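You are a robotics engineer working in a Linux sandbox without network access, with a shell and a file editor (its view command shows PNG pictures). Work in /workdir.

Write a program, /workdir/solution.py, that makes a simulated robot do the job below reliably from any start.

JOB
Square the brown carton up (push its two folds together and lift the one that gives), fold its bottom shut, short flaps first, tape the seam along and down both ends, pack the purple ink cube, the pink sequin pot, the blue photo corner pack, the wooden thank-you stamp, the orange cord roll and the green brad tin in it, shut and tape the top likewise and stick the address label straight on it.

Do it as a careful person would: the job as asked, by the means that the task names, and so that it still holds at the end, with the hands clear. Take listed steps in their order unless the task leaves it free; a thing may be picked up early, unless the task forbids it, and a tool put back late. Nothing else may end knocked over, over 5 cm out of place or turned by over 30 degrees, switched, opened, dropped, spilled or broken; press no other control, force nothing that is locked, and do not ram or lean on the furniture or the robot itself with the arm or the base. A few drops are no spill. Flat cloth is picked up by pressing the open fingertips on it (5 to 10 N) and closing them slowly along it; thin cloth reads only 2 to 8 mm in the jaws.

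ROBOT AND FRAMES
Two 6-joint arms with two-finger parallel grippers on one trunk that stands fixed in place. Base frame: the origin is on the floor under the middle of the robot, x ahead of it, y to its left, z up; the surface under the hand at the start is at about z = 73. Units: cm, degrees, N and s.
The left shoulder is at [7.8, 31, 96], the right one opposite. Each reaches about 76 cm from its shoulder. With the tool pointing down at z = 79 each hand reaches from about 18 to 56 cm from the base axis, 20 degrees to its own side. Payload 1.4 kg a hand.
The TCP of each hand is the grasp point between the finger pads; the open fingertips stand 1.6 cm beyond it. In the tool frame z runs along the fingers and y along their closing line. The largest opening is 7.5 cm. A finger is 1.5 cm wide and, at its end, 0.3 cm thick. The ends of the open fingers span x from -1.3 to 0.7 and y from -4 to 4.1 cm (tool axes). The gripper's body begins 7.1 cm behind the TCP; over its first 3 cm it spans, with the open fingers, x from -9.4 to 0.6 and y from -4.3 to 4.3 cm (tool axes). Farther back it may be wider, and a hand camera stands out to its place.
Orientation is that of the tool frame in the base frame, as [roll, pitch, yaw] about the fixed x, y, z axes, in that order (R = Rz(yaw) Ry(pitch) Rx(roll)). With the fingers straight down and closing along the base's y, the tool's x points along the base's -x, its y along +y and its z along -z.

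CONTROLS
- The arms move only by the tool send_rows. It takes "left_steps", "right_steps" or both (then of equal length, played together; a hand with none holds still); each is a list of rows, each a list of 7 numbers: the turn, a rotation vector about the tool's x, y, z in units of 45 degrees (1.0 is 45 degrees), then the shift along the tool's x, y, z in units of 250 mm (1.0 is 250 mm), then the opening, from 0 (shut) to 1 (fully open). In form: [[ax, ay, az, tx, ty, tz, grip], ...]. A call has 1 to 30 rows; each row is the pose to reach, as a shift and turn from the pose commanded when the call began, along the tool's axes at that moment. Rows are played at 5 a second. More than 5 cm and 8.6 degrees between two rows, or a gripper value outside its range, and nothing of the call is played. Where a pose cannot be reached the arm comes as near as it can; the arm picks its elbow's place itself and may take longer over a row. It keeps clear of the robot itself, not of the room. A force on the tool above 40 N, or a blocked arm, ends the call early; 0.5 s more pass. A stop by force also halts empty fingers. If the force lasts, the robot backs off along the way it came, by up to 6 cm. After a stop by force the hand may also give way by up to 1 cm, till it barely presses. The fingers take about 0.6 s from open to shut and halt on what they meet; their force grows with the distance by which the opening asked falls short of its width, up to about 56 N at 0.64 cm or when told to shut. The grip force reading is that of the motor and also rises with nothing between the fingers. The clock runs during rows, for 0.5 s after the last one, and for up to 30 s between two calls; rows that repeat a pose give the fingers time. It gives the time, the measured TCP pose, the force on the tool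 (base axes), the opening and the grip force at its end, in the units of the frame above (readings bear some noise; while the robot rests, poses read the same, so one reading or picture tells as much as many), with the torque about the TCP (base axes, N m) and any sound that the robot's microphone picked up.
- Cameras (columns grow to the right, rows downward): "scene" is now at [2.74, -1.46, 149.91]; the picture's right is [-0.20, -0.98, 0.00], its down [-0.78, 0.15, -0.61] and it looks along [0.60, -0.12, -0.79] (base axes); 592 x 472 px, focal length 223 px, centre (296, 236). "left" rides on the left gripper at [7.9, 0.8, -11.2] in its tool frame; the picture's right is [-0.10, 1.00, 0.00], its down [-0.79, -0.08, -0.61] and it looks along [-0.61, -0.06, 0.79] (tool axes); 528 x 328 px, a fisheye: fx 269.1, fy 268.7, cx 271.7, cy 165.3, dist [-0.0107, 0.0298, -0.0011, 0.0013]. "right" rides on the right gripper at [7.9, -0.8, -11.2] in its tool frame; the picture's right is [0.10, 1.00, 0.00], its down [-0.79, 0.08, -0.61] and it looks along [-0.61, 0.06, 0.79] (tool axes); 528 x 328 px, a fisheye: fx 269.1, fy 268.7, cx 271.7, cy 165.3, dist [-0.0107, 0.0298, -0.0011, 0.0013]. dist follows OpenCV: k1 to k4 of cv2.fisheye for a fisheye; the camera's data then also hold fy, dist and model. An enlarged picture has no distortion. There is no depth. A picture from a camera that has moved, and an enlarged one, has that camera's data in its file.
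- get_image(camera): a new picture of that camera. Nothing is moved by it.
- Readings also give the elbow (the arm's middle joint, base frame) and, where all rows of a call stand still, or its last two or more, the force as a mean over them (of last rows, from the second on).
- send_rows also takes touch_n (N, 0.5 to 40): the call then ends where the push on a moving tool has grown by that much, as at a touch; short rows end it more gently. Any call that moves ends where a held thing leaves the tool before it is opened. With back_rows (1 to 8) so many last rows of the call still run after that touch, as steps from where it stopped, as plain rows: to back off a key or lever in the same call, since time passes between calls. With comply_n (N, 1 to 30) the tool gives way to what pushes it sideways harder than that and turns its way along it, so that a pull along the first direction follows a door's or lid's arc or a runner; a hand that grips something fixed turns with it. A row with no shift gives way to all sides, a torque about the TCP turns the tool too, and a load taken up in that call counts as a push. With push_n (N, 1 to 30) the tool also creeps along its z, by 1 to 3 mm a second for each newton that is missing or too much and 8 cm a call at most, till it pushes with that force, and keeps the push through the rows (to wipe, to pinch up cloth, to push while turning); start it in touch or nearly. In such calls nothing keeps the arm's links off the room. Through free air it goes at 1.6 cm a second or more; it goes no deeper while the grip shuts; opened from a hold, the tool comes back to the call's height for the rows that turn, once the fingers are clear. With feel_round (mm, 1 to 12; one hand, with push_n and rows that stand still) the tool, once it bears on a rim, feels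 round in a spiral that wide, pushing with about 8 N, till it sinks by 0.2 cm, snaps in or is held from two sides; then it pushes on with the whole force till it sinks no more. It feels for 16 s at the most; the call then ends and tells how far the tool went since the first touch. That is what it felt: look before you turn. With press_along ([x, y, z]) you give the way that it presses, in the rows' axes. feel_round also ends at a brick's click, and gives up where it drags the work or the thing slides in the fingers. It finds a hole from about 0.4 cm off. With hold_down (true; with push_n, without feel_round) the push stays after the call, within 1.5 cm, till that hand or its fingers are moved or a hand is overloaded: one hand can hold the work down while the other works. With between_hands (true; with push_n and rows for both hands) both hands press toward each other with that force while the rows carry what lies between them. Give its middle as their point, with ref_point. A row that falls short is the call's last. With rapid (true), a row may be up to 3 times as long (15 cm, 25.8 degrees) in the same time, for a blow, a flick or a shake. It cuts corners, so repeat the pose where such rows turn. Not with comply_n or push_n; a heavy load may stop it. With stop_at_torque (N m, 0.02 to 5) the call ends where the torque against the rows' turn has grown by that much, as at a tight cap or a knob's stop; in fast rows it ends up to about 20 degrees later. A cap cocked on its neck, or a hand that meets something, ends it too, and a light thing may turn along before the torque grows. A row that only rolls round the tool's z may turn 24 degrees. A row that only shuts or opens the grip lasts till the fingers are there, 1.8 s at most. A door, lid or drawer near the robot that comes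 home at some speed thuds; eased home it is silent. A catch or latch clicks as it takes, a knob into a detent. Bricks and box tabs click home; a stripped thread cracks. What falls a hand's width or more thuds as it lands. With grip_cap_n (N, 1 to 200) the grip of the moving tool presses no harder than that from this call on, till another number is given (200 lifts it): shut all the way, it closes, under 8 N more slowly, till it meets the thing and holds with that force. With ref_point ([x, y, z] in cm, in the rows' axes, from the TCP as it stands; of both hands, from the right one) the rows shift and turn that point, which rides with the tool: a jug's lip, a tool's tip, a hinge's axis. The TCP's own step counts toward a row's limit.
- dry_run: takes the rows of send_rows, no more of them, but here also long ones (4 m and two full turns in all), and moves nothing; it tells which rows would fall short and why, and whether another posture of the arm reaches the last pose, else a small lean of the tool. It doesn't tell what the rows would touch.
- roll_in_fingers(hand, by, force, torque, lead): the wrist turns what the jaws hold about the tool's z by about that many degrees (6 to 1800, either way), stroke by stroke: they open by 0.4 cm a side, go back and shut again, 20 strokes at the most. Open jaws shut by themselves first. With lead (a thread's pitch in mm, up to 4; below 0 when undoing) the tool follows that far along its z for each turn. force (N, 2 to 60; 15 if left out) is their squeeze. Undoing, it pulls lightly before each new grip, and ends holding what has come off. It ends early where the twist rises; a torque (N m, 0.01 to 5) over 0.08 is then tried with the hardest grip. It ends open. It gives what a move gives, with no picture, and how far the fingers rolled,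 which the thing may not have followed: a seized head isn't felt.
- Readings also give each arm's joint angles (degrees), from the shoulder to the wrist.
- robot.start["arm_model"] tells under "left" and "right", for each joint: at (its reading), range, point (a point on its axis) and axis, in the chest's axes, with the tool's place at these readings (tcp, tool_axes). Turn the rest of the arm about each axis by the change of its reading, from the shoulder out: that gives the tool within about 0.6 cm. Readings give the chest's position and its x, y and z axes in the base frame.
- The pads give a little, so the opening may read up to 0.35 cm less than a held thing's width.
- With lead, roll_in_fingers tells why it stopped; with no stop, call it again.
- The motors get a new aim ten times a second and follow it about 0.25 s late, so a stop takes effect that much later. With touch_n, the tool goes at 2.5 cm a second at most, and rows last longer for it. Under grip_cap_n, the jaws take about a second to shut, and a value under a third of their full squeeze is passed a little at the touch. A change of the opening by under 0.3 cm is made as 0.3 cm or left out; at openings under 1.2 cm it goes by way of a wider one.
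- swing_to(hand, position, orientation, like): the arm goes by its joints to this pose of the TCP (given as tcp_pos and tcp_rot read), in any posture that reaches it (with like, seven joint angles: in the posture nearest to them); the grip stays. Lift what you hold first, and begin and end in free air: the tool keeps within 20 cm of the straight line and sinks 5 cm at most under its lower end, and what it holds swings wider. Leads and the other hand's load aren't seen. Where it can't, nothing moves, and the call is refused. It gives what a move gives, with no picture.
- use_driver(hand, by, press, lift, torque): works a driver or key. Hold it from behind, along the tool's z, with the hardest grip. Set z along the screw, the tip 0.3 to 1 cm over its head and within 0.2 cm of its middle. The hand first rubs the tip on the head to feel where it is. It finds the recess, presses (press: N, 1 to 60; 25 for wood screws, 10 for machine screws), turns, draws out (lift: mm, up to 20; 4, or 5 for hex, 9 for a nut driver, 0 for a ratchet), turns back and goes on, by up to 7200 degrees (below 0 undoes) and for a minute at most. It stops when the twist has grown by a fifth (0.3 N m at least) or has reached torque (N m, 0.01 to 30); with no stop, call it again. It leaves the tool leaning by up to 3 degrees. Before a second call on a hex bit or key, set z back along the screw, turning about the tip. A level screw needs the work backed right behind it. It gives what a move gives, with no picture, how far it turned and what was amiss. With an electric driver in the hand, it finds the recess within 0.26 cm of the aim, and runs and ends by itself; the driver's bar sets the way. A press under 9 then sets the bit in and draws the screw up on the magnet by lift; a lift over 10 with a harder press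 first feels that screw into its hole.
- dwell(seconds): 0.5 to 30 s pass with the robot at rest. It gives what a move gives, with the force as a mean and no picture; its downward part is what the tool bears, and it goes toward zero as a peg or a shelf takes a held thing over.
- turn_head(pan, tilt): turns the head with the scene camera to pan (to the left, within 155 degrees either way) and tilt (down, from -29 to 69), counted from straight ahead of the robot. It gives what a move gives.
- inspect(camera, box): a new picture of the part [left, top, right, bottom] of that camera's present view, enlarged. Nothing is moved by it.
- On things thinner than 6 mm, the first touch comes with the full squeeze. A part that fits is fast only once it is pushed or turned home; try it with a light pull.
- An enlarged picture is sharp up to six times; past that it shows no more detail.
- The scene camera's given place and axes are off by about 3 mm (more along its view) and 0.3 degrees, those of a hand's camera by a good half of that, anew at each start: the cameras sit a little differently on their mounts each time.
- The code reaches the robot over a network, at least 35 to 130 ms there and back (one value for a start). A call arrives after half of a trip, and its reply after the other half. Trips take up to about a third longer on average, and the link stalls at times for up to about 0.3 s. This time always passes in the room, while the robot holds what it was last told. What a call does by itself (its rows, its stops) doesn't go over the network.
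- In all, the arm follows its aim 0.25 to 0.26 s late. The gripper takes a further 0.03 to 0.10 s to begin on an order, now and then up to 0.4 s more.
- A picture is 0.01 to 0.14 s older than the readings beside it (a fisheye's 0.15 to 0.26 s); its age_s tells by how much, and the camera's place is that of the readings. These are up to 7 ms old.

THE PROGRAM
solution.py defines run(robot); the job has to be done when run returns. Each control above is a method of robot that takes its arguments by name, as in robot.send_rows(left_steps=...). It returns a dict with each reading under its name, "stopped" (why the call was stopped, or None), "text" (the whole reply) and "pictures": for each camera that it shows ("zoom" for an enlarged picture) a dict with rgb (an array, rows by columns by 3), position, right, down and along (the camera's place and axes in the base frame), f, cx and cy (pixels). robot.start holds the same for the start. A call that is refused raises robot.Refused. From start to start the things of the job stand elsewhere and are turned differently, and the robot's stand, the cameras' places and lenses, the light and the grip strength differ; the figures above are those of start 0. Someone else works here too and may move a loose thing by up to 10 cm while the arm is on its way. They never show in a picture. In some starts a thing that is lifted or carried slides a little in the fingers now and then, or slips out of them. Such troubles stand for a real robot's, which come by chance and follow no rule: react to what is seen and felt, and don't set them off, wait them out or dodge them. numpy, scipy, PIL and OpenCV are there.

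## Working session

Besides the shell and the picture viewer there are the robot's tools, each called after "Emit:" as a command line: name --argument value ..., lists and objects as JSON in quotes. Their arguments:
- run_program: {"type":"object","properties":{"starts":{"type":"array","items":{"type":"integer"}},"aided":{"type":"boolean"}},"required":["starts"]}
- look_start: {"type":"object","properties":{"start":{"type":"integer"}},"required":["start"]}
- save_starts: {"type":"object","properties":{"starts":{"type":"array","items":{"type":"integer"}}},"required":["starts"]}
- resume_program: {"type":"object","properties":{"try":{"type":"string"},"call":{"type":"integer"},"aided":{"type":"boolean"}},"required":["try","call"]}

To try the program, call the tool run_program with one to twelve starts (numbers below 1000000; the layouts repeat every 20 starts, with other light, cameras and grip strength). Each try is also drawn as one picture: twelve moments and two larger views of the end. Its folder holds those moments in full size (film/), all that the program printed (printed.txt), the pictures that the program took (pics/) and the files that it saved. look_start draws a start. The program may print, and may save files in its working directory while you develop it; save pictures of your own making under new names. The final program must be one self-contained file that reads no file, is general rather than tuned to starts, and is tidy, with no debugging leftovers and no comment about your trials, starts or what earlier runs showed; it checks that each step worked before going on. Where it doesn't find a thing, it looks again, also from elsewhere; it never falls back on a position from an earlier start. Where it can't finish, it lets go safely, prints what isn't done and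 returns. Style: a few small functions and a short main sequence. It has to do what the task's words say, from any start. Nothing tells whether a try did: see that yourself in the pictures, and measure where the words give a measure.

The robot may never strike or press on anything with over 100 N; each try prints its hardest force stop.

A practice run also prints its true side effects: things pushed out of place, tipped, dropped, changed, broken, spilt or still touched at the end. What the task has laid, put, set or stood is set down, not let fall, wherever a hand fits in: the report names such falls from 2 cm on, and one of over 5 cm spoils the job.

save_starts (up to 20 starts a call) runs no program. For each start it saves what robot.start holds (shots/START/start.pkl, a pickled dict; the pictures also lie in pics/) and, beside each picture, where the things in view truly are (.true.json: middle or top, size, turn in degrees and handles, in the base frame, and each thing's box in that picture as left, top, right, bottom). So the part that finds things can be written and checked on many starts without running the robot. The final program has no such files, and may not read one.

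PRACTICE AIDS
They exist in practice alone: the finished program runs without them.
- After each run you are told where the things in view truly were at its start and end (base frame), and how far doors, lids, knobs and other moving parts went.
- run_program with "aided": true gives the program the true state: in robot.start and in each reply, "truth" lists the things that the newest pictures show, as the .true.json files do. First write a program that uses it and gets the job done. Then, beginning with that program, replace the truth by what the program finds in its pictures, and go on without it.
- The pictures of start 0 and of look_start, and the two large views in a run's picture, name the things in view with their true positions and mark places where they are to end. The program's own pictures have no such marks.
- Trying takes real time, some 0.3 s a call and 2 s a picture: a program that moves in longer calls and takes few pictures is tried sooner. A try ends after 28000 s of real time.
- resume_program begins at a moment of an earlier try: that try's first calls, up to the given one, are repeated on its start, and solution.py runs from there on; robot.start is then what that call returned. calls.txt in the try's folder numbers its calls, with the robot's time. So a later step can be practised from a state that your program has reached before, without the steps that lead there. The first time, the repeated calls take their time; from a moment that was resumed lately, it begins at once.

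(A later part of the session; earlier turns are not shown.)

```bash
cd /workdir && cat box.py job.py
```

```text
from see import *


# ---------------------------------------------------------------- the carton

LONG, WIDE, HIGH, FLAP, CARD = 22.0, 15.0, 10.1, 7.5, .35
FLAT, LYING, BOTTOM_UP, LYING_TAPED, UPRIGHT = range(5)


class Carton:
    """The carton on the table: x runs away from the robot, y along its long walls, z up from the table."""

    def __init__(self, x, y, yaw, stance, shut=False):
        self.foot, self.yaw, self.axes = vec(x, y, TABLE), yaw, rot(Z, yaw)
        self.stance, self.shut = stance, shut
        self.rim = HIGH + FLAP * (stance == BOTTOM_UP)
        self.top = self.rim + .3

    def at(self, x, y, z):
        return self.foot + self.axes @ vec(x, y, z)

    def box(self, low, high):
        low, high = vec(*low), vec(*high)
        return block(self.at(*(low + high) / 2), (high - low) / 2, self.axes)

    def blocks(self):
        """The room that the carton takes."""
        if self.stance == FLAT:
            return [self.box((-12.6, -26, 0), (12.6, 11, 1.2))]
        if self.stance in (LYING, LYING_TAPED):
            return [self.box((-12.6, -11.4, 0), (12.6 if self.stance == LYING else 5.4, 11.4, 15.7))]
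        return [self.box((-7.9, -11.4, 0), (7.9, 11.4, self.top if self.shut else self.top + FLAP))]


# ---------------------------------------------------------------- what all steps share

class Job:
    """The arms, the head camera and what is known of the table."""

    def blocks(self):
        return self.room.blocks() + self.carton.blocks()

    def travel(self, hand, goal, grip, also=()):
        self.arms.travel(hand, goal, grip, self.blocks() + list(also))

    def park(self, *hands):
        for hand in hands or HANDS:
            goal = forward(hand, PARK[hand])[:2]
            if np.linalg.norm(self.arms.aim[hand][0] - goal[0]) > 1:
                self.travel(hand, goal, self.arms.grip[hand])

    def middle_place(self, stance):
        """Where both hands reach into the carton."""
        return Carton(max(42, self.room.edge + 9), -15.5, -5, stance)

    def side_place(self, stance):
        """Where the right arm passes over the left one with the gun."""
        return Carton(max(43, self.room.edge + 9.5), -24.5, -12, stance)
from box import *


# ---------------------------------------------------------------- squaring the carton up

TIP = vec(-.25, 0, 1.6)
CORNER = vec(.5, 0, 1.6)
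PAD = vec(.5, -3.75, 1.6)


def placed(point, axes, at):
    """The tool pose that puts the tool's point `at` on this point."""
    return point - axes @ at, axes


def fold(angle, inward=0.0):
    """Where the right fold is, from the middle of the lowest wall, when the walls stand at this angle."""
    return vec(0, -LONG / 2 - (WIDE - inward) * cos(angle), CARD + (WIDE - inward) * sin(angle))


def hold_heights(arms, **heights):
    for _ in range(4):
        errors = {hand: height - arms.pose(hand)[0][2] for hand, height in heights.items()}
        if max(map(abs, errors.values())) > .07:
            arms.shift(**{hand: error * Z for hand, error in errors.items()})


def take_folds(job, carton):
    """Stand a fingertip on the table beside each fold of the flat carton."""
    arms, blocks = job.arms, job.room.blocks()

    def left(x, lean, pitch, twist):
        axes = tool(carton.yaw + twist, -lean, pitch)
        return [placed(carton.at(x, y, 0), axes, CORNER) for y in (12.6, 10.3)]

    def right(pitch, twist):
        axes = tool(carton.yaw + twist, 16, pitch)
        return [placed(carton.at(x, 0, 0) + carton.axes @ shift, axes, PAD) for shift in (-27.6 * Y, fold(90), fold(145))]

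    x, *rest = easiest("left", ((0, -2, -3.5), (35, 28), (20, 30, 40, 50), (0, -12, 12, 24)), left, 0, blocks,
                       lambda x, lean, pitch, twist: abs(twist) / 3 - x - lean + abs(pitch - 30) / 5, room=2)
    goals = {"left": (*left(x, *rest)[0], 0)}
    goals["right"] = (*right(*easiest("right", ((20, 30, 40), (0, -12, 12)), right, 1, blocks,
                                      lambda pitch, twist: pitch / 3 + abs(twist)))[0], 1)
    for hand, (p, axes, grip) in goals.items():
        job.travel(hand, (p + 5 * Z, axes), grip)
    arms.play({hand: [(p + 1.3 * Z, axes)] for hand, (p, axes, _) in goals.items()}, 2)
    arms.settle({hand: (p + 1.1 * Z, axes) for hand, (p, axes, _) in goals.items()}, .3)
    return x, {hand: arms.touch_down(hand) for hand in HANDS}


def pop_open(job, carton, floor, level):
    """Push the folds together at the height of their hinges and lift the right one; whether it gave."""
    arms, along = job.arms, carton.axes @ Y
    hold_heights(arms, left=floor["left"] + .25, right=floor["right"] + level)
    arms.shift(.5, left=-1.8 * along, right=.3 * along)
    arms.shift(left=-.5 * Z)

    def lag():
        p, axes = arms.aim["right"]
        return (p + axes @ PAD - arms.point("right", PAD)) @ along

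    free = lag()
    for _ in range(10):
        arms.shift(right=.5 * along)
        if lag() - free > .6:
            break
    start, axes = arms.aim["right"]

    def pushing(angle, by):
        return start + carton.axes @ (fold(angle) - fold(2)) + by * along, axes

    path = [pushing(angle, np.interp(angle, (2, 17, 45), (0, 5, 2.5))) for angle in range(5, 57, 4)]
    for part in (path[:4], path[4:8], path[8:]):
        arms.play({"right": part}, 1.5)
        note(wall_angle(), TRUTH["brown carton inside"]["top"][2], arms.force("right"), arms.point("right", PAD)[2])
    for angle in (60, 66, None):
        span = np.linalg.norm(arms.point("right", PAD) - arms.point("left", CORNER))
        note("span", span, arms.force("right"))
        if span < 34.5:
            return pushing
        if angle:
            path.append(pushing(angle, 2.5))
            arms.play({"right": path[-1:]}, 1.5)
    arms.play({"right": path[::-1] + [pushing(2, -2.5)]}, 1.5)
    return None


def lean_over(job, carton, start, end):
    """With a fingertip bearing on the top of the lying carton, lean its walls from start to end and let them back."""
    arms, step = job.arms, 4.5 * np.sign(end - start)
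    axes, lowest = arms.aim["right"][1], arms.point("right", PAD)[2] - WIDE * (sin(start) - sin(end))
    way_back = []
    for angle in np.arange(start, end + 3 * step, step):
        wall = carton.axes @ vec(0, -cos(angle), sin(angle))
        way_back.insert(0, (arms.aim["right"][0] + wall * (1 + abs(end - angle) / 40), axes))
        easing = np.clip((arms.force("right") @ wall - 7) / 25, -.2, .5)
        arms.shift(right=carton.axes @ (fold(angle + step) - fold(angle)) + easing * wall)
        note("lean", angle + step, wall_angle(), arms.force("right"), arms.point("right", PAD)[2] - lowest)
        if arms.point("right", PAD)[2] < lowest + .35:
            break
    arms.call("dwell", seconds=20)
    state()
    arms.play({"right": way_back + [(way_back[-1][0] + 4 * Z, axes)]}, 1.5)


def square_up(job):
    arms = job.arms
    carton = job.carton
    x, floor = take_folds(job, carton)
    pushing = pop_open(job, carton, floor, .8)
    if not pushing:
        raise Failed("the carton does not open")
    along = carton.axes @ Y
    slide = np.clip(carton.at(0, 11, 0)[1] + 12, 0, 10)
    arms.play({"right": [pushing(66, .8)], "left": [(arms.aim["left"][0] + 2 * Z, arms.aim["left"][1])]}, 1.5)
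    note(floor, arms.pose("left")[0], arms.aim["left"][0]); state()
    foot, axes = arms.aim["left"]
    paths = {"left": [], "right": []}
    for t in np.linspace(0, 1, 9)[1:]:
        p, turned = pushing(66 + 32 * t, .8 - .4 * t)
        paths["right"].append((p - slide * t * along - .3 * t * Z, turned))
        paths["left"].append((foot - slide * t * along + t * Z, axes))
    arms.play(paths)
    show(arms, "98", "right", at=PAD); state()
    for _ in range(4):
        if arms.force("right")[2] < 5:
            arms.shift(right=-.25 * Z)
    show(arms, "press", "right", at=PAD); state()
    arms.shift(left=axes @ vec(0, 0, -8) + 6 * Z)
    job.carton = Carton(*carton.at(0, -slide, 0)[:2], carton.yaw, LYING)
    job.park("left")
    state()
    lean_over(job, carton, 95, 134)
    job.park("right")
    job.locate(job.carton)


# ---------------------------------------------------------------- turning the carton over

HEEL = vec(-1, 0, 1.6)
MIDDLE = {BOTTOM_UP: FLAP + HIGH / 2, LYING_TAPED: CARD + WIDE / 2, UPRIGHT: (CARD + HIGH) / 2}
SQUEEZE = 12.0


def cone(spread, swing):
    """A tool that points to the right, but for a spread toward ahead (swing 0) or down (swing 90)."""
    slant = vec(cos(swing), 0, -sin(swing))
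    z, x = sin(spread) * slant - cos(spread) * Y, cos(spread) * slant + sin(spread) * Y
    return np.column_stack([x, np.cross(z, x), z])


def stand_up(job, goal):
    """Pinch the upper flap of the carton's open end, lift it, and roll the carton onto its other end as goal."""
    arms, carton, blocks = job.arms, job.carton, job.room.blocks()
    height, depth = 1.5 * CARD + WIDE, MIDDLE[goal.stance] + HIGH / 2
    first = carton.at(-HIGH / 2, 0, height)
    rolling = [goal.at(*(rot(Y, tilt) @ vec(-depth, 0, height) - (WIDE / 2 + CARD) * X)) for tilt in (65, 72, 78, 84, 90)]
    top = TABLE + np.hypot(depth, height) + 1.3
    hinges = [first]
    for t, rise in ((.15, .4), (.3, .75), (.5, 1), (.75, 1), (1, .9)):
        hinges.append((first + (rolling[0] - first) * t) * (1, 1, 0) + Z * (first[2] + (top - first[2]) * rise))
    hinges += rolling
    yaws = np.interp(range(11), (0, 5), (carton.yaw, goal.yaw))

    def poses(spread, swing, y):
        swings = np.interp(range(11), (0, 2, 5, 6, 10), (swing, swing + 5, 76, 77, 86))
        path = [placed(hinge + rot(Z, yaw) @ (rot(Y, angle) @ vec(-4.3, y, 0)), rot(Z, yaw) @ cone(spread, angle), TIP)
                for hinge, yaw, angle in zip(hinges, yaws, swings)]
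        edge, slant = carton.at(-HIGH / 2 - FLAP, y, height + .7), carton.axes @ rot(Y, swing) @ X
        return [placed(edge + deep * slant, path[0][1], TIP) for deep in (-3, 3.2)] + path

    path = poses(*easiest("left", ((40, 50, 60, 70), (20, 28, 36), (0, 2.5, 5)), poses, .8, blocks,
                          lambda spread, swing, y: abs(spread - 50) / 5 + swing / 2 + y))
    job.travel("left", path[0], .8)
    arms.settle({"left": path[0]}, .3)
    sag = arms.aim["left"][0] - path[0][0]
    path = [(p + sag, axes) for p, axes in path]
    arms.play({"left": path[1:2]}, 1.5)
    arms.play({"left": [(*path[1], .4), (*path[2], .1), (*path[2], 0), (*path[2], 0)]}, 1)
    note(arms.opening("left")); state()
    for part in (path[3:5], path[5:8], path[8:9], path[9:]):
        arms.play({"left": part}, 1.5, 4)
        note(arms.force("left")); state()
    p, axes = path[-1]
    arms.play({"left": [(p, axes, .5), (p + goal.axes @ vec(-.8, 0, .6), axes, .9),
                        (p + goal.axes @ vec(-1, 0, 1.2), axes, .9), (p + goal.axes @ vec(-.5, 0, 6), axes, .9)]}, 1.5)
    state()
    job.carton = goal
    job.park("left")
    job.locate(goal)


def quarter_turn(job, goal):
    """Take the carton by its end walls, turn it about its long axis and set it down as goal.

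    The two tips of the open left hand turn it, while it pivots on the tip of the shut right hand."""
    arms, carton, blocks = job.arms, job.carton, job.room.blocks()
    start, end = carton.at(0, 0, MIDDLE[carton.stance]), goal.at(0, 0, MIDDLE[goal.stance])
    spot, grip = vec(-2.8, 0, 0), 1
    stations = []
    for lift, t in [(0, 0), (1.5, 0)] + [(1.5, t) for t in np.linspace(0, 1, 13)[1:]] + [(-.3, 1)]:
        middle, axes = start + (end - start) * t, rot(Z, carton.yaw + (goal.yaw - carton.yaw) * t)
        middle[2] = TABLE + lift + MIDDLE[carton.stance] * cos(90 * t) + MIDDLE[goal.stance] * sin(90 * t)
        stations.append((middle + axes @ rot(Y, 90 * t) @ spot, axes, t))

    def left(spread, swing):
        return [placed(p + axes @ Y * (LONG / 2 + CARD), axes @ cone(spread, swing + 90 * t), HEEL) for p, axes, t in stations]

    def right(lean, pitch):
        return [placed(p - axes @ Y * (LONG / 2 + CARD), axes @ tool(0, lean, pitch), TIP) for p, axes, _ in stations]

    paths = {"left": left(*easiest("left", ((14, 17, 20), range(30, 61, 5)), left, grip, blocks,
                                   lambda spread, swing: abs(swing - 45) / 10 + spread)),
             "right": right(*easiest("right", ((48,), range(0, 51, 10)), right, 0, blocks, lambda lean, pitch: abs(pitch - 15) / 5))}

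    def inward(hand, i):
        return -SIDE[hand] * stations[i][1] @ Y

    def holding(depth, *steps):
        return {hand: [braced(hand, paths[hand][i][0] + depth * inward(hand, i), paths[hand][i][1], (SQUEEZE * inward(hand, i), TIP))
                       for i in steps] for hand in HANDS}

    def push(i):
        return -np.mean([arms.force(hand) @ inward(hand, i) for hand in HANDS])

    for hand, path in holding(-6, 0).items():
        job.travel(hand, path[0], grip * (hand == "left"))
    for depth in (-3, *np.arange(-1.2, 1.7, .4)):
        arms.play(holding(depth, 0), 1.2)
        if push(0) > SQUEEZE - .7:
            break
    note("depth", depth, push(0)); state()
    for steps in ((1,), (2, 3), (4, 5, 6), (7, 8, 9), (10, 11, 12, 13), (14,)):
        arms.play(holding(depth, *steps), 2, 5)
        note(depth, push(steps[-1]), arms.force("left"), arms.force("right")); state()
        depth += np.clip((SQUEEZE - push(steps[-1])) / 8, -.3, .5)
    arms.play(holding(-6, -1), 1.2)
    state()
    job.carton = goal
    job.park()
    job.locate(goal)


def slide(job, goal):
    """Pinch the near long flap and slide the carton over the table to the goal."""
    arms = job.arms
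    for _ in range(3):
        carton = job.carton
        if np.linalg.norm(carton.foot - goal.foot) < 1.5 and abs(carton.yaw - goal.yaw) < 4:
            return

        def poses(lean, roll):
            return [placed(place.at(-(WIDE + CARD) / 2, 0, place.rim + FLAP + z), tool(place.yaw, lean, 0, roll), TIP)
                    for place, z in ((carton, 3), (carton, -2.8), (goal, -2.8), (goal, 3))]

        path = poses(*easiest("right", ((0, 15, -15, 30), (90, -90)), poses, .7, job.room.blocks(), lambda lean, roll: abs(lean) / 3))
        job.travel("right", path[0], .7)
        arms.settle({"right": path[0]}, .3)
        sag = arms.aim["right"][0] - path[0][0]
        path = [(p + sag, axes) for p, axes in path]
        arms.play({"right": path[1:2]}, 1.5)
        arms.jaws(right=0)
        arms.play({"right": path[2:3]}, 1, 3)
        arms.jaws(right=.5)
        arms.play({"right": path[3:]}, 1.5)
        job.carton = goal
        job.park("right")
        job.locate(goal)
    raise Failed("the carton does not slide into place")


# ---------------------------------------------------------------- shutting an end

def on_flap(hinge, outward, angle, radius):
    """A point on the outer face of a flap that is folded by this angle."""
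    return hinge + (CARD * cos(angle) - radius * sin(angle)) * outward + (radius * cos(angle) + CARD * sin(angle)) * Z


def fold_short_flaps(job):
    """Fold both short flaps in as far as they go and hold them there, so that they spring back to level."""
    arms, carton, blocks = job.arms, job.carton, job.room.blocks()
    rim = carton.rim
    long_flaps = [carton.box((s * 7.7 - .2, -11, 0), (s * 7.7 + .2, 11, rim + FLAP)) for s in (1, -1)]

    def arc(hand, pitch, angles=(-18, 90, 135)):
        outward = SIDE[hand] * carton.axes @ Y
        axes = tool(carton.yaw, -30 * SIDE[hand], pitch, 90 * SIDE[hand])
        return [placed(on_flap(carton.at(0, SIDE[hand] * LONG / 2, rim - CARD), outward, angle, 5.6), axes, TIP) for angle in angles]

    pitch = {hand: easiest(hand, ((0, 4, 8, 12, 16),), lambda pitch: arc(hand, pitch), .6, blocks + long_flaps,
                           lambda pitch: pitch * 2, room=1)[0] for hand in HANDS}
    for hand in HANDS:
        job.travel(hand, arc(hand, pitch[hand], [-35])[0], .6)
    offsets = {hand: np.zeros(3) for hand in HANDS}
    for angle in (-20, -10, 0, 6, 12, 18, 24, 32, 40, 50, 60, 70, 80, 90, 100, 110, 118, 125, 130, 135, 140):
        arms.track({hand: arc(hand, pitch[hand], [angle])[0] for hand in HANDS}, dict.fromkeys(HANDS, TIP), offsets)
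        if angle > 85 and angle % 10 == 0 and angle not in range(100, 135): note(angle, arms.force("left"), arms.force("right"), offsets["left"], offsets["right"]); state()
        if max(np.linalg.norm(arms.force(hand)) for hand in HANDS) > 14:
            if angle < 120:
                raise Failed("the short flaps do not fold")
            break
    arms.call("dwell", seconds=20)
    arms.play({hand: arc(hand, pitch[hand], range(120, 29, -15)) for hand in HANDS}, 2)
    arms.shift(left=3 * Z, right=3 * Z)
    job.park()
    job.locate(carton)


def fold_long_flaps(job):
    """Fold both long flaps down by the fingers' sloping sides, and leave the left finger lying across the seam."""
    arms, carton = job.arms, job.carton
    tips = {"left": HEEL, "right": CORNER}
    axes = {"left": tool(carton.yaw, -48), "right": tool(carton.yaw, 40, 40)}

    def poses(angle, above=0):
        overhang, slope = np.interp(angle, (0, 30, 64), (3, 2.8, 1.3)), min(26, 90 - angle)
        x = (WIDE + CARD) / 2 - FLAP * sin(angle) + overhang * cos(slope)
        z = carton.rim + .3 + FLAP * cos(angle) - overhang * sin(slope) + above
        return {hand: placed(carton.at(-SIDE[hand] * x, SIDE[hand] * 3.5, z), axes[hand], tips[hand]) for hand in HANDS}

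    for hand, pose in poses(0, 3).items():
        job.travel(hand, pose, 0)
    offsets = {hand: np.zeros(3) for hand in HANDS}
    arms.track(poses(0, 1.5), tips, offsets)
    for angle in (0, 5, 10, 15, 20, 26, 33, 41, 50, 59, 68, 76, 83, 88, 90):
        arms.track(poses(angle), tips, offsets)
        if angle > 85 and angle % 10 == 0 and angle not in range(100, 135): note(angle, arms.force("left"), arms.force("right"), offsets["left"], offsets["right"]); state()
        if max(np.linalg.norm(arms.force(hand)) for hand in HANDS) > 22:
            if angle < 80:
                raise Failed("the long flaps do not fold")
            break
    carton.shut = True
```

```bash
cd /workdir && cat tape.py dj.py aid.py tdev.py mk.sh
```

```text
from job import *


# ---------------------------------------------------------------- the tape gun

WORKING_GRIP, GRIP_PLACE = rot(Y, -18) @ DOWN @ rot(Z, 180), vec(-5.2, -1.7, 2.7)
ROLLER, ROLLER_RADIUS = vec(14.1, -5, 2.85), 1.25
GUN_PARTS = ((3.7, .85, 5.8), (13.5, -4.5, 2.8), (-10, -1.7, 1.8), (-14, -1.7, 1.8))
FIRST_TILT, FAR_TILT = 12, -44


def in_hand(point, grip=WORKING_GRIP):
    """A point of the gun in the frame of the tool that holds it."""
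    return grip.T @ (point - GRIP_PLACE)


def at_gun(gun, grip):
    """The right hand's poses above the handle of a lying gun and round it."""
    origin, axes = gun
    return [(origin + axes @ (GRIP_PLACE - back * grip @ Z), axes @ grip) for back in (6, 0)]


def take_gun(job, grip):
    """Take the gun by its handle, close to the roll, and lift it."""
    arms = job.arms
    for _ in range(4):
        above, down = at_gun(job.locate_gun(), grip)
        job.travel("right", above, .8)
        arms.settle({"right": above})
        arms.shift(1.5, right=down[0] - above[0])
        arms.jaws(right=0)
        note("gun", arms.opening("right"))
        if 1.8 < arms.opening("right") < 2.7 and arms.shift(1, right=4 * Z) and arms.shift(1.5, right=4 * Z):
            job.room.gun = None
            arms.load["right"] = [(*in_hand(vec(x, y, 2.85), grip), radius) for x, y, radius in GUN_PARTS]
            return
        arms.jaws(right=.8)
        arms.shift(right=5 * Z)
        job.park("right")
    raise Failed("the tape gun does not stay in the hand")


def lay_gun(job, grip, gun):
    arms = job.arms
    above, (p, axes) = at_gun(gun, grip)
    job.travel("right", (p + 8 * Z, axes), 0)
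    arms.play({"right": [(p + 2 * Z, axes)]}, 1.5)
    arms.play({"right": [(p, axes)]}, .5)
    arms.jaws(right=.7)
    arms.play({"right": [above]}, 1.5)
    job.room.gun, arms.load["right"] = gun, ()
    job.park("right")


def move_gun(job, goal):
    """Set the gun elsewhere on the table, by a grip that leaves the wrist room to turn."""
    def poses(pitch):
        return at_gun(job.room.gun, tool(pitch=pitch)) + at_gun(goal, tool(pitch=pitch))

    grip = tool(pitch=easiest("right", ((18, 24, 30, 36),), poses, .8, job.blocks()[:1], lambda pitch: pitch / 3)[0])
    take_gun(job, grip)
    lay_gun(job, grip, goal)


def gun_stand(job):
    """A free place where the wrist can take the gun by the working grip."""
    things = [job.room.card, *job.side_place(LYING).blocks()]

    def gun(x, y, yaw):
        return vec(job.room.edge + x, y, TABLE), rot(Z, yaw)

    def poses(*place):
        return at_gun(gun(*place), WORKING_GRIP) + at_gun(gun(*place), tool(pitch=24))

    def crowding(*place):
        origin, axes = gun(*place)
        parts = np.array(GUN_PARTS)
        return max(0, 9 - clearance(origin + parts * (1, 1, 0) @ axes.T + 3 * Z, parts[:, 2], things)) * 8

    return gun(*easiest("right", (range(8, 21, 3), range(-64, -47, 2), range(25, 61, 5)), poses, .8, BODY, crowding))


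# ---------------------------------------------------------------- taping

def press_top(job, spot, axes, grip, force):
    """Press the left fingertips on a spot of the shut carton's top."""
    arms, carton = job.arms, job.carton
    p, _ = placed(carton.at(*spot, carton.top), axes, CORNER)
    job.travel("left", (p + 3 * Z, axes), grip)
    arms.settle({"left": (p + 1.5 * Z, axes)})
    p, push = arms.aim["left"][0] - 1.5 * Z, 0
    for _ in range(8):
        arms.play({"left": [braced("left", p, axes, (-push * Z, CORNER))]}, 1)
        note("press", push, arms.aim["left"][0] - p, arms.point("left", CORNER) - carton.at(*spot, carton.top), arms.force("left"), brief())
        if abs(arms.force("left")[2] - force) < 2:
            return
        push += np.clip(.7 * (force - arms.force("left")[2]), -5, 7)


def release(job, by):
    arms = job.arms
    p, axes = arms.pose("left")
    arms.play({"left": [(p + Z, axes), (p + by, axes)]}, 1.5)


def hold_seam(job):
    """While the right finger keeps the flaps down, set the left fingertips astride the seam; then free the right hand."""
    arms, carton = job.arms, job.carton
    release(job, carton.axes @ vec(0, 3, 5))

    def poses(twist, lean):
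        return [placed(carton.at(0, 5.5, carton.top), tool(carton.yaw + twist, -lean, 0, 90), CORNER)]

    _, axes = poses(*easiest("left", ((0, 10, 20, 30), range(34, 63, 4)), poses, .35, job.blocks(), lambda twist, lean: twist / 3 + lean / 4))[0]
    press_top(job, (0, 5.5), axes, .35, 22)
    arms.shift(right=carton.axes @ vec(0, -3, 6))
    job.park("right")


def gun_pose(carton, y, z, tilt, roller=in_hand(ROLLER), grip=WORKING_GRIP):
    """The right hand's pose for the roller's middle at y and z over the seam, the gun's nose tilted ahead."""
    axes = carton.axes @ rot(X, tilt) @ np.column_stack([-Z, -Y, -X]) @ grip
    return placed(carton.at(0, y, carton.top + z), axes, roller)


def steady(job):
    """Hold the carton down by its near edge, under the way that the right arm takes to the left end."""
    carton = job.carton
    way = [gun_pose(carton, *station) for station in
           ((-2, 1.25, FIRST_TILT), (4, 1.25, -15), (10, 1.25, FAR_TILT), (12.6, -1, FAR_TILT), (12.6, -5, FAR_TILT))]
    blocks = job.blocks() + [carton.box((-3, -11, 0), (3, 14, 40))] + arm_blocks("right", way, spare=4)

    def poses(y, azimuth, elevation, roll):
        return [placed(carton.at(-5.3, y, carton.top + .2), tool(azimuth, 0, 90 - elevation, roll), TIP)]

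    options = (-3, 0, 3, 6), range(-50, 11, 10), (13, 18, 24, 30), range(-30, 136, 15)
    best = easiest("left", options, poses, 0, blocks, lambda y, azimuth, elevation, roll: -elevation / 5 - y, room=2)
    press_top(job, (-5.3, best[0]), poses(*best)[0][1], 0, 18)


def tape_seam(job):
    """Run the gun up the right end, along the seam and down the left end, and cut the tape."""
    arms, carton = job.arms, job.carton
    job.travel("right", gun_pose(carton, -8, 4.5, FIRST_TILT), 0)
    at, grip = job.locate_roller()
    roller = Contact(arms, "right", at, (4.2 * Z, in_hand(vec(2, .3, 2.85))))
    end = LONG / 2 + CARD + ROLLER_RADIUS

    def go(y, z, tilt, force=(0, 0), drag=(0, 0), **options):
        error = roller.go(gun_pose(carton, y, z, tilt, at, grip), carton.axes @ vec(0, *force), carton.axes @ vec(0, *drag), **options)
        note(round(y, 1), z, error @ carton.axes, "mis", roller.misread @ carton.axes, "F", (arms.force("right") + 4.2 * Z).round(), *extra(arms.reading), brief()[:25])
        return error @ carton.axes

    for y, z, force in ((-15, 3, 0), (-15, -5, 0), (-15, -5, 0), (-end, -5, 2), (-end, -5, 4), (-end, -5, 7)):
        go(y, z, FIRST_TILT, (force, 0), touching=False)
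    for z in np.arange(-4.2, 4, .8):
        if go(-end, z, FIRST_TILT, (7, 0), touching=False)[1] > 1.8:
            break
    for z, force in ((3.2, 0), (3.2, 0), (1.25, 3), (1.25, 8)):
        go(-10.2, z, FIRST_TILT, (0, -force))
    for y in np.arange(-8.8, -1, 1.4):
        go(y, 1.25, FIRST_TILT, (0, -8), (1.2, 0))
    release(job, carton.axes @ vec(0, 6, 5))
    steady(job)
    job.look()
    for y in np.arange(-.6, 15, 1.2):
        if go(y, 1.25, np.interp(y, (-2, 10), (FIRST_TILT, FAR_TILT)), (0, -8), (1.2, 0), touching=y < 9)[2] < -.9:
            break
    for y, force in ((y + 1, 0), (y + 1, 0), (end, 2), (end, 4), (end, 6)):
        go(y, -.8, FAR_TILT, (-force, 0), touching=False)
    for z in np.arange(-1.5, -5.1, -.7):
        go(end, z, FAR_TILT, (-6, 0), touching=False)
    for tilt in range(FAR_TILT + 6, -5, 6):
        go(end, z, tilt, (-6, 0), touching=False)
from tape import *
def true_carton(stance,shut=False):
    T=TRUTH['_now']; t=T['brown carton']; yaw=wrap(t['yaw']+90,180); C=rot(Z,yaw)
    o=np.array(t['centre'])+C@rot(Y,90*max(0,stance-1))@[0,0,7.65]
    return Carton(o[0],o[1],yaw,stance,shut)
class Dev(Job):
    def __init__(s,robot,run=None,resume=False,stance=FLAT,shut=False):
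        s.arms=Arms(robot)
        if resume:
            d=pickle.load(open(f'/workdir/rooms/{start_no()}.pkl','rb')); s.room=Room.__new__(Room); s.room.__dict__.update(d['room'])
            s.eye=Eye.__new__(Eye); s.eye.arms=s.arms; s.eye.whole=d['whole']
            TRUTH['_now']={t['name']:t for t in robot.start.get('truth') or []}
            CALLS[0]=resume
            AIMS.update({k:v for k,v in pickle.load(open(f'/workdir/runs/{run}/aims.pkl','rb')).items() if k<=resume})
            s.arms.aim,s.arms.grip=map(dict,AIMS[resume][:2])
            if len(AIMS[resume])>2: s.carton,s.room.__dict__,s.arms.load=pickle.loads(AIMS[resume][2]); s.carton=Carton(*s.carton)
            else: s.carton=true_carton(stance,shut)
        else:
            for h in HANDS: s.arms.travel(h,forward(h,PARK[h])[:2],1,[block((50,0,63),(100,100,20))])
            s.eye=Eye(s.arms)
            s.room=Room(s.eye.look(corners(vec(48,-15,73),(32,55,0))))
            pickle.dump(dict(room=s.room.__dict__,whole=s.eye.whole),open(f'/workdir/rooms/{start_no()}.pkl','wb'))
            s.carton=true_carton(FLAT)
        LAST['job']=s
    def locate(s,guess):
        p=s.eye.look(corners(guess.at(0,0,11),(17,19,13))); s.carton=true_carton(guess.stance,guess.shut); state()
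        c=s.carton; note('carton',c.foot[:2],c.yaw)
        pickle.dump(dict(pic=p,truth=TRUTH['_now'],stance=c.stance,shut=c.shut,guess=(*guess.foot[:2],guess.yaw),arms={h:s.arms.pose(h) for h in HANDS}),open(f'look{CALLS[0]}.pkl','wb'))
        return c
    def look(s): s.eye.look(corners(s.carton.at(0,0,11),(13,14,12))); state()
    def locate_gun(s):
        s.room.gun=find_gun(s.eye.look(corners(s.room.gun[0]+3*Z,(24,22,3)))); return s.room.gun
    def locate_roller(s):
        p,R=s.arms.pose('right')
        pic=s.eye.look(corners(p+R@in_hand(vec(7,-2,2.85)),(7,9,11)))
        pickle.dump(dict(pic=pic,pose=(p,R),truth=TRUTH['_now']),open(f'gun{CALLS[0]}.pkl','wb'))
        return in_hand(ROLLER),WORKING_GRIP
from core import *
import os, re, json, pickle
np.set_printoptions(precision=2, suppress=True, linewidth=170)
CALLS=[0]
def note(*a):
    print(f'[{CALLS[0]}]', *[(np.round(x,1) if isinstance(x,(float,np.ndarray)) else x) for x in a])
def check_rows(rows):
    for h,r in rows.items():
        q,m=inverse(h,np.array([x[0] for x in r]),np.array([x[1] for x in r]))
        if m[1:].min()<.4: note('REACH',h,m.argmin(),len(m),r[m.argmin()][0],q[m.argmin()].round())
_call=Arms.call
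TRUTH={}
AIMS={}; LAST={}
def _c(self,name,**k):
    r=_call(self,name,**k); CALLS[0]+=1
    if r.get('stopped') or 'out of reach' in r.get('text',''): AIMS[CALLS[0]]=({h:self.pose(h) for h in HANDS},dict(self.grip))
    else: AIMS[CALLS[0]]=(dict(self.aim),dict(self.grip))
    j=LAST.get('job')
    if j: c=j.carton; AIMS[CALLS[0]]+=(pickle.dumps(((*c.foot[:2],c.yaw,c.stance,c.shut),j.room.__dict__,self.load)),)
    if CALLS[0]%1==0: pickle.dump(AIMS,open('aims.pkl','wb'))
    if r.get('truth'): TRUTH.update({t['name']:t for t in r['truth']}); TRUTH['_now']={t['name']:t for t in r['truth']}
    return r
Arms.call=_c
def start_no(): return int(re.findall(r'start(\d+)',os.getcwd())[-1])
def state(tag=''):
    s=[]
    for k,t in TRUTH.get('_now',{}).items():
        if 'carton' in k:
            n=''.join(w[0] for w in k.split()[2:]) or 'C'
            if n=='i': pass
            elif 'now' in t:
                if abs(t['now'])>1.5 and n not in('bw','rw','lw'): s.append(f"{n}={t['now']:.0f}")
            else: s.append(f"C{t['centre']} yaw{t['yaw']:.0f} tilt{t['tilt']}")
    note(tag,' '.join(s),'w',wall_angle())
def show(arms,tag,*hands,at=np.zeros(3)):
    for h in hands or HANDS:
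        p,R=arms.pose(h); pc,Rc=arms.aim[h]
        note(tag,h[0],arms.point(h,at),'err',p-pc,'rerr',Rotation.from_matrix(R@Rc.T).as_rotvec(degrees=True),'F',arms.force(h),'o',arms.opening(h))
def wall_angle():
    T=TRUTH['_now']
    for k in ('left','right'):
        if f'brown carton {k} wall' in T: return T[f'brown carton {k} wall']['now']
    return 180-T['brown carton back wall']['now'] if 'brown carton back wall' in T else 90.0
def extra(r):
    return [l for l in r['text'].split('\n') if not re.match(r'(time_s|left|right|chest|head pan|truth|stops so|\s*$|\s*[\[{])',l)]
from dj import *
def brief():
    T=TRUTH['_now']; t=T.get('brown carton',{})
    return f"C{t.get('centre')} {t.get('yaw')} {t.get('tilt')} "+' '.join(f"{k.split()[2][0]}{t['now']:.0f}" for k,t in T.items() if 'flap' in k and k.split()[2] in('front','back') and t['now']>5)
def thing(word):
    return ' '.join(f"{t.get('centre')} yaw {t.get('yaw')} tilt {t.get('tilt')} z {t.get('foot_top_z')}" for k,t in TRUTH['_now'].items() if word in k)
#!/bin/bash
cat core.py aid.py cam.py see.py box.py job.py tape.py dj.py tdev.py "$@" | grep -v '^from \(base\|dev\|col\|core\|aid\|cam\|see\|job\|box\|tape\|tdev\|dj\) import' > /workdir/solution.py; cd /workdir; python3 -c "import solution"
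```

```bash
cd /workdir && cat cam.py see.py off.py offplan.py h4.py t1.py last.sh
```

```text
from core import *


# ---------------------------------------------------------------- cameras

def project(picture, points):
    """Pixels (column, row) of points in the base frame, in a picture without distortion."""
    d = points - picture["position"]
    across = np.stack([d @ picture["right"], d @ picture["down"]], -1)
    return vec(picture["cx"], picture["cy"]) + picture["f"] * across / (d @ picture["along"])[..., None]


def at_height(picture, pixels, z):
    """The points at height z that these pixels show."""
    across = (pixels - vec(picture["cx"], picture["cy"])) / picture["f"]
    rays = across @ np.array([picture["right"], picture["down"]]) + picture["along"]
    return picture["position"] + rays * (z - picture["position"][2]) / rays[..., 2:]


def corners(middle, half, axes=np.eye(3)):
    return middle + (np.array(list(itertools.product((-1, 1), repeat=3))) * half) @ axes.T


class Eye:
    """The head camera, aimed at the table."""

    def __init__(self, arms):
        self.arms = arms
        arms.call("turn_head", pan=-15, tilt=55)
        self.whole = arms.call("get_image", camera="scene")["pictures"]["scene"]

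    def look(self, points):
        """An enlarged picture that holds these points."""
        size = vec(*self.whole["rgb"].shape[1::-1])
        pixels = project(self.whole, points)
        low, high = pixels.min(0), pixels.max(0)
        half = size * np.clip(((high - low) / size).max(), 1 / 6, 1) / 2
        middle = np.clip((low + high) / 2, half, size - half)
        box = np.concatenate([middle - half, middle + half]).round().astype(int).tolist()
        return self.arms.call("inspect", camera="scene", box=box)["pictures"]["zoom"]
from cam import *


# ---------------------------------------------------------------- finding things

def shades(picture):
    """Images of log brightness, warmth (red over blue) and greenness."""
    red, green, blue = np.log(cv2.GaussianBlur(picture["rgb"].astype(np.float32), (0, 0), .8) + 4).transpose(2, 0, 1)
    return green, red - blue, green - (red + blue) / 2


def sample(image, pixels):
    return ndimage.map_coordinates(image, np.moveaxis(pixels[..., ::-1], -1, 0), order=1, mode="nearest")


def search(score, guess, spread, first=4000, rounds=12):
    """The parameters near guess with the best score(parameters, coarseness), and that score."""
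    random = np.random.default_rng(0)
    tried = guess + random.uniform(-1, 1, (first, len(guess))) * spread
    for coarseness in np.geomspace(1, .15, rounds):
        scores = score(tried, coarseness)
        best = tried[np.argsort(-scores)[:20]]
        width = np.minimum(best.std(0), np.asarray(spread) * .2) + np.asarray(spread) * .01 * coarseness
        others = best[random.integers(0, 20, 300) * random.integers(0, 2, 300)]
        tried = np.concatenate([best, others + random.normal(size=others.shape) * width * random.random((300, 1)) * 2])
    return best[0], score(best[:1], .5)[0]


def find_rectangle(picture, image, z, half, guess, spread, sides=(0, 1, 2, 3), band=1.6, first=12000):
    """(x, y, yaw) of a level rectangle that is higher in the image than its surroundings by 1, and how well it fits."""
    outward = np.repeat(vec(-X, Y, X, -Y)[list(sides)], 12, 0)
    outline = (outward + np.cross(Z, outward) * np.tile(np.linspace(-.9, .9, 12), len(sides))[:, None]) * (*half, 0)

    def score(poses, coarseness):
        places = np.column_stack([poses[:, :2], np.full(len(poses), z)])[:, None]
        inner, outer = (sample(image, project(picture, places + (outline + s * band * coarseness * outward)
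                                              @ rot(Z, -poses[:, 2]))) for s in (-1, 1))
        return np.tanh(inner - outer).mean(1)

    return search(score, guess, spread, first)


def blobs(mask, least):
    """The pixels (column, row) of each connected part of the mask, the largest first."""
    labels, count = ndimage.label(ndimage.binary_opening(mask))
    sizes = np.bincount(labels.ravel(), minlength=2)[1:]
    return [np.argwhere(labels == i + 1)[:, ::-1].astype(float) for i in np.argsort(-sizes) if sizes[i] >= least]


def find_gun(picture):
    """Origin and axes of the tape gun on the table, from its teal hub and handle."""
    _, warmth, greenness = shades(picture)
    scale = picture["f"] / np.linalg.norm(at_height(picture, vec(296, 236), TABLE) - picture["position"])
    parts = blobs((warmth < -.55) & (greenness > .12), 6 * scale ** 2)
    for handle, hub in itertools.permutations(parts[:5], 2):
        outlines = [cv2.convexHull(at_height(picture, part, z)[:, :2].astype(np.float32))
                    for part, z in ((handle, TABLE + 3.0), (hub, TABLE + 5.4))]
        (middle, size, _), (centre, width, _) = (cv2.minAreaRect(outline) for outline in outlines)
        span = vec(*centre, 0) - vec(*middle, 0)
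        if max(size) > 12 and 5 < min(width) <= max(width) < 9 and 11 < np.linalg.norm(span) < 15:
            axes = rot(Z, heading(span) - 11.4)
            return vec(*centre, TABLE) - axes @ vec(3.7, .85, 0), axes
    raise Failed("the tape gun is not in view")


def find_label(picture, guess, spread):
    """Middle and axes of the label on its feeder; x runs along the label, away from its free end."""
    (x, y, yaw), fit = find_rectangle(picture, shades(picture)[0] / .6, TABLE + 7.5, (5.7, 3.8), guess, spread, band=.9)
    if fit < .55:
        raise Failed("the label is not in view")
    return vec(x, y, TABLE + 7.5), rot(Z, yaw)


class Room:
    """The table and the things round the carton."""

    def __init__(self, picture):
        light, warmth, _ = shades(picture)
        grid = np.stack(np.meshgrid(np.arange(15, 60, .25), np.arange(-70, 30), [TABLE], indexing="ij"), -1)[:, :, 0]
        profile = np.median(sample(light, project(picture, grid)), 1)
        self.edge = 16.3 + np.argmax(profile[4:] - profile[:-4]) / 4
        usual = np.percentile(sample(warmth, project(picture, grid[grid[:, 0, 0] > self.edge])), 40)
        self.gun = find_gun(picture)
        self.label = find_label(picture, vec(self.edge + 28, 12, 0), (14, 18, 35))
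        (x, y, yaw), _ = find_rectangle(picture, -light / .6, TABLE + .8, (7.9, 11.6), vec(self.edge + 13, 16, 0), (12, 18, 90), first=24000)
        self.tray = block((x, y, TABLE), (7.9, 11.6, 1), rot(Z, yaw))
        coolness = np.maximum(usual + .03 - warmth, 0) / .12
        (x, y, yaw), _ = find_rectangle(picture, coolness, TABLE, (2, 21), vec(self.edge + 42, -18, 0), (12, 22, 30), (0, 0, 0, 1, 3), 1.2)
        self.card = block(vec(x, y, TABLE + 14) + rot(Z, yaw) @ vec(5, 0, 0), (5, 23, 15), rot(Z, yaw) @ rot(Y, 8))
        self.flat = find_rectangle(picture, warmth / .15, TABLE + .9, (12.6, 18.4), vec(self.edge + 18, -24, 0), (14, 18, 45))
        self.packed = False

    def blocks(self):
        """What the arms have to keep clear of, but for the carton."""
        (label, along), (tray, half, across, _) = self.label, self.tray
        things = [block((self.edge + 50, 0, TABLE - 10), (51, 100, 10)), *BODY,
                  block((80, 66, 100), (50, 20, 50)), self.card,
                  block(label + along @ vec(2.6, 0, -3.8), (5.9, 6, 3.8), along), block(label, (5.7, 3.8, .1), along),
                  self.tray, block(tray, (6.1, 10, 1 if self.packed else 3.4), across)]
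        if self.gun:
            origin, axes = self.gun
            things += [block(origin + axes @ vec(3.7, .85, 2.7), (5, 2.1, 2.8), axes @ rot(Z, a)) for a in (0, 45, 90, 135)]
            things += [block(origin + axes @ vec(-8.9, -1.7, 2.9), (6.5, 1.2, 1.7), axes),
                       block(origin + axes @ vec(12, -2.5, 2.8), (4.5, 1.5, 2.8), axes @ rot(Z, -55))]
        return things
"""offline reach check: python3 off.py [layouts]"""
import sys,builtins,pickle,re
src=open('solution.py').read(); G={}; exec(src,G); globals().update(G)
LOG=[]
def note(*a):
    if not isinstance(a[0],str): return
    if a[0]=='easiest':
        if a[4]<6 or a[6]<1 or V: LOG.append(f'{STAGE[0]}: easiest {a[1][0]} {tuple(map(float,a[2]))} m{a[4]:.0f} g{a[6]:.1f}')
    elif a[0]=='TIGHT way' and a[3] not in (0,23): LOG.append(f'{STAGE[0]}: tight {a[1]} {a[2]:.1f} @{a[3]}')
STAGE=['']; WORST={}
class FakeArms(Arms):
    def __init__(s):
        s.aim={h:forward(h,PARK[h])[:2] for h in HANDS}; s.grip=dict.fromkeys(HANDS,1.); s.load=dict.fromkeys(HANDS,()); s.reading={'text':''}; s.f=0
    def call(s,name,**k): return {'stopped':None,'text':''}
    def pose(s,h): return s.aim[h]
    def opening(s,h): return 2.2
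    def heard(s,x): return True
    def force(s,h):
        import inspect
        f=inspect.stack()[1]
        if f.function=='press_top': return Z*f.frame.f_locals['push']*1.4
        if f.function=='push' or f.function=='<listcomp>': return Y*SIDE[h]*12
        return np.zeros(3)
    def touch_down(s,h,reach=3): s.shift(**{h:-1.1*Z}); return s.aim[h][0][2]
def check_rows(rows):
    B={}
    for h in HANDS:
        r=rows.get(h,[(*A.aim[h],A.grip[h])]); q,m=inverse(h,np.array([x[0] for x in r]),np.array([x[1] for x in r]))
        if h in rows:
            k=(STAGE[0],h[0]+' margin'); i=m.argmin()
            if m[i]<WORST.get(k,(3,))[0]: WORST[k]=(m[i],r[i][0].round(),q[i].round())
        B[h]=balls(h,q,r[-1][2],A.load[h])
        if h in rows:
            g=clearance(*balls(h,q,r[-1][2]),J.room.blocks()); k=(STAGE[0],h[0]+' room'); i=g.argmin()
            if g[i]<WORST.get(k,(.5,))[0]: WORST[k]=(g[i],r[i][0].round(),int(np.argmin([clearance(*balls(h,q[i],r[-1][2]),[b]) for b in J.room.blocks()])))
    d=(np.linalg.norm(B['left'][0][:,:,None]-B['right'][0][:,None],axis=-1)-B['left'][1][:,None]-B['right'][1]).min(); k=(STAGE[0],'arms')
    if d<WORST.get(k,(4.5,))[0]: WORST[k]=(d,)
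for k in ('state','show','brief','wall_angle'): G[k]=lambda *a,**k:''
G['extra']=lambda r:[]; G['note']=note; G['check_rows']=check_rows; G['TRUTH']['brown carton inside']={'top':[0,0,0]}
class Fake(Job):
    def locate(s,g): s.carton=Carton(*g.foot[:2],g.yaw,g.stance,g.shut); return s.carton
    def look(s): pass
    def locate_gun(s): return s.room.gun
    def locate_roller(s): return in_hand(ROLLER),WORKING_GRIP
exec(open('offplan.py').read())
V='-v' in sys.argv
for i in [int(a) for a in sys.argv[1:] if a.isdigit()] or range(20):
    d=pickle.load(open(f'rooms/r{i}.pkl','rb')); J=Fake(); J.arms=A=FakeArms(); J.room=Room.__new__(Room); J.room.__dict__.update(d['room']); J.truth=d['truth']
    x,y,yaw=J.room.flat[0]; J.carton=Carton(*(vec(x,y,0)+rot(Z,yaw)@vec(0,7.5,0))[:2],yaw,FLAT)
    LOG.clear(); WORST.clear()
    for name,f in plan(J):
        STAGE[0]=name
        try: f()
        except Failed as e: LOG.append(f'{name}: FAILED {e}')
    print('== layout',i,'edge',J.room.edge)
    for l in LOG: print('  ',l)
    for k,v in WORST.items(): print('  ',*k,round(v[0],1),*v[1:])
def plan(j):
    def popped(job,carton,floor,level):
        start,axes=job.arms.aim['right']; start=start+.5*Z; along=carton.axes@Y
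        return lambda angle,by:(start+carton.axes@(fold(angle)-fold(2))+(by+1.5)*along,axes)
    G['pop_open']=popped
    def seal(n):
        yield n+'short',lambda: fold_short_flaps(j)
        yield n+'slide',lambda: slide(j,j.side_place(j.carton.stance))
        yield n+'long',lambda: fold_long_flaps(j)
        yield n+'hold',lambda: hold_seam(j)
        stand=j.room.gun
        yield n+'gun',lambda: take_gun(j,WORKING_GRIP)
        yield n+'tape',lambda: tape_seam(j)
        def reset():
            j.arms.aim={h:forward(h,PARK[h])[:2] for h in HANDS}; lay_gun(j,WORKING_GRIP,stand)
        yield n+'lay',reset
    yield 'square',lambda: square_up(j)
    yield 'stand',lambda: stand_up(j,j.middle_place(BOTTOM_UP))
    yield 'movegun',lambda: move_gun(j,gun_stand(j))
    yield from seal('1')
    yield 'turn',lambda: quarter_turn(j,Carton(j.carton.foot[0]+2,-21,-8,LYING_TAPED))
    yield 'stand2',lambda: stand_up(j,j.middle_place(UPRIGHT))
    yield from seal('2')
from aid import *
from tape import *
import sys
load=[(*in_hand(vec(x,y,2.85)),r) for x,y,r in GUN_PARTS]+[(-.3,s*1.5,.6,1) for s in(1,-1)]
def B(hand,poses,grip,extra=()):
    q,m=inverse(hand,np.array([p[0] for p in poses]),np.array([p[1] for p in poses])); return (*balls(hand,q,grip,extra),m,q)
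opts=np.array(list(itertools.product((5.5,-5.5),(-7,-3,1,5,9),range(-140,11,15),(15,25,40,55),range(-180,180,45))))
AX=np.array([tool(a,0,90-e,r) for _,_,a,e,r in opts])
table=[block((70,0,63),(51,100,10)),*BODY]
for stance in (BOTTOM_UP,UPRIGHT):
  for x in (42,48):
    for y in (-14,-18,-22):
      row=[]
      for yaw in (10,20,30,40,50,60,75):
        c=Carton(x,y,yaw,stance,True)
        way=[gun_pose(c,*s) for s in ((-15,-5,12),(-12.6,2,12),(-10,3,12),(-2,1.25,12),(4,1.25,-15),(10,1.25,-44),(13.5,1.5,-44),(12.6,-1,-44),(12.6,-4.5,-44))]
        M,r,m,q=B('right',way,.3,load); gb=clearance(M,r,BODY[:3]).min()
        P=c.foot+np.column_stack([opts[:,:2],np.full(len(opts),c.top+.2)])@c.axes.T-AX@TIP
        ql,ml=inverse('left',P,AX); ok=ml>12
        L,rl=balls('left',ql[ok],0,[(-.3,0,.6,.5)]); g0=clearance(L[:,:-9],rl[:-9],table+c.blocks()); g0=np.minimum(g0,clearance(L[:,-8:],rl[-8:],table))
        gun=np.zeros(len(r),bool); gun[-14:-10]=True
        Mm=M[3:].reshape(-1,3); rr=np.tile(r+np.where(gun,0,3.5),len(M)-3)
        k=g0>.7; L=L[k]
        d=(np.linalg.norm(L[:,:,None]-Mm,axis=-1)-rl[:,None]-rr).min((1,2))
        i=d.argmax(); o=opts[ok][k][i]
        row.append(f'{m.min():3.0f}/{gb:2.0f}/{d[i]:4.1f}{"F" if o[0]>0 else "N"}{o[1]:+.0f}')
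      print(stance,x,y,' | '.join(row))
from tdev import *
def run(robot):
    job=Dev(robot,'074_start1',22); arms=job.arms; c=job.carton
    def pic(q): job.eye.look(corners(q,(7,9,4))); note(thing('address'),brief(),arms.force('left'),arms.force('right'),*extra(arms.reading))
    spot=c.at(0,5,1.1)
    R=tool(c.yaw,35,0)
    g=placed(c.at(0,1,1.1+3),R,TIP)
    job.travel('right',g,0); arms.settle({'right':g}); arms.shift(right=-1.5*Z); arms.touch_down('right'); arms.shift(right=-.6*Z); pic(spot-3*Y)
    arms.jaws(left=.15)
    for d in (.7,.7,.7,.7,1.5):
        arms.shift(1,left=c.axes@vec(0,d,.5*d)); pic(spot-3*Y)
    arms.shift(left=6*Z); 
    arms.shift(right=3*Z); pic(spot-3*Y)
    for y in (3,5.3):
        arms.play({'right':[placed(c.at(0,y,1.1+2),R,TIP)]}); arms.shift(right=-1*Z); arms.touch_down('right'); arms.shift(right=3*Z); pic(spot-3*Y)
#!/bin/bash
# last.sh run cols scale : montage of the zoom pictures taken after the resume point
d=$(ls -d /workdir/runs/$1_*|head -1); n=${4:-4}
python3 /workdir/mont.py /tmp/m.png $2 $3 $(ls $d/pics/*.png | tail -$n)
```

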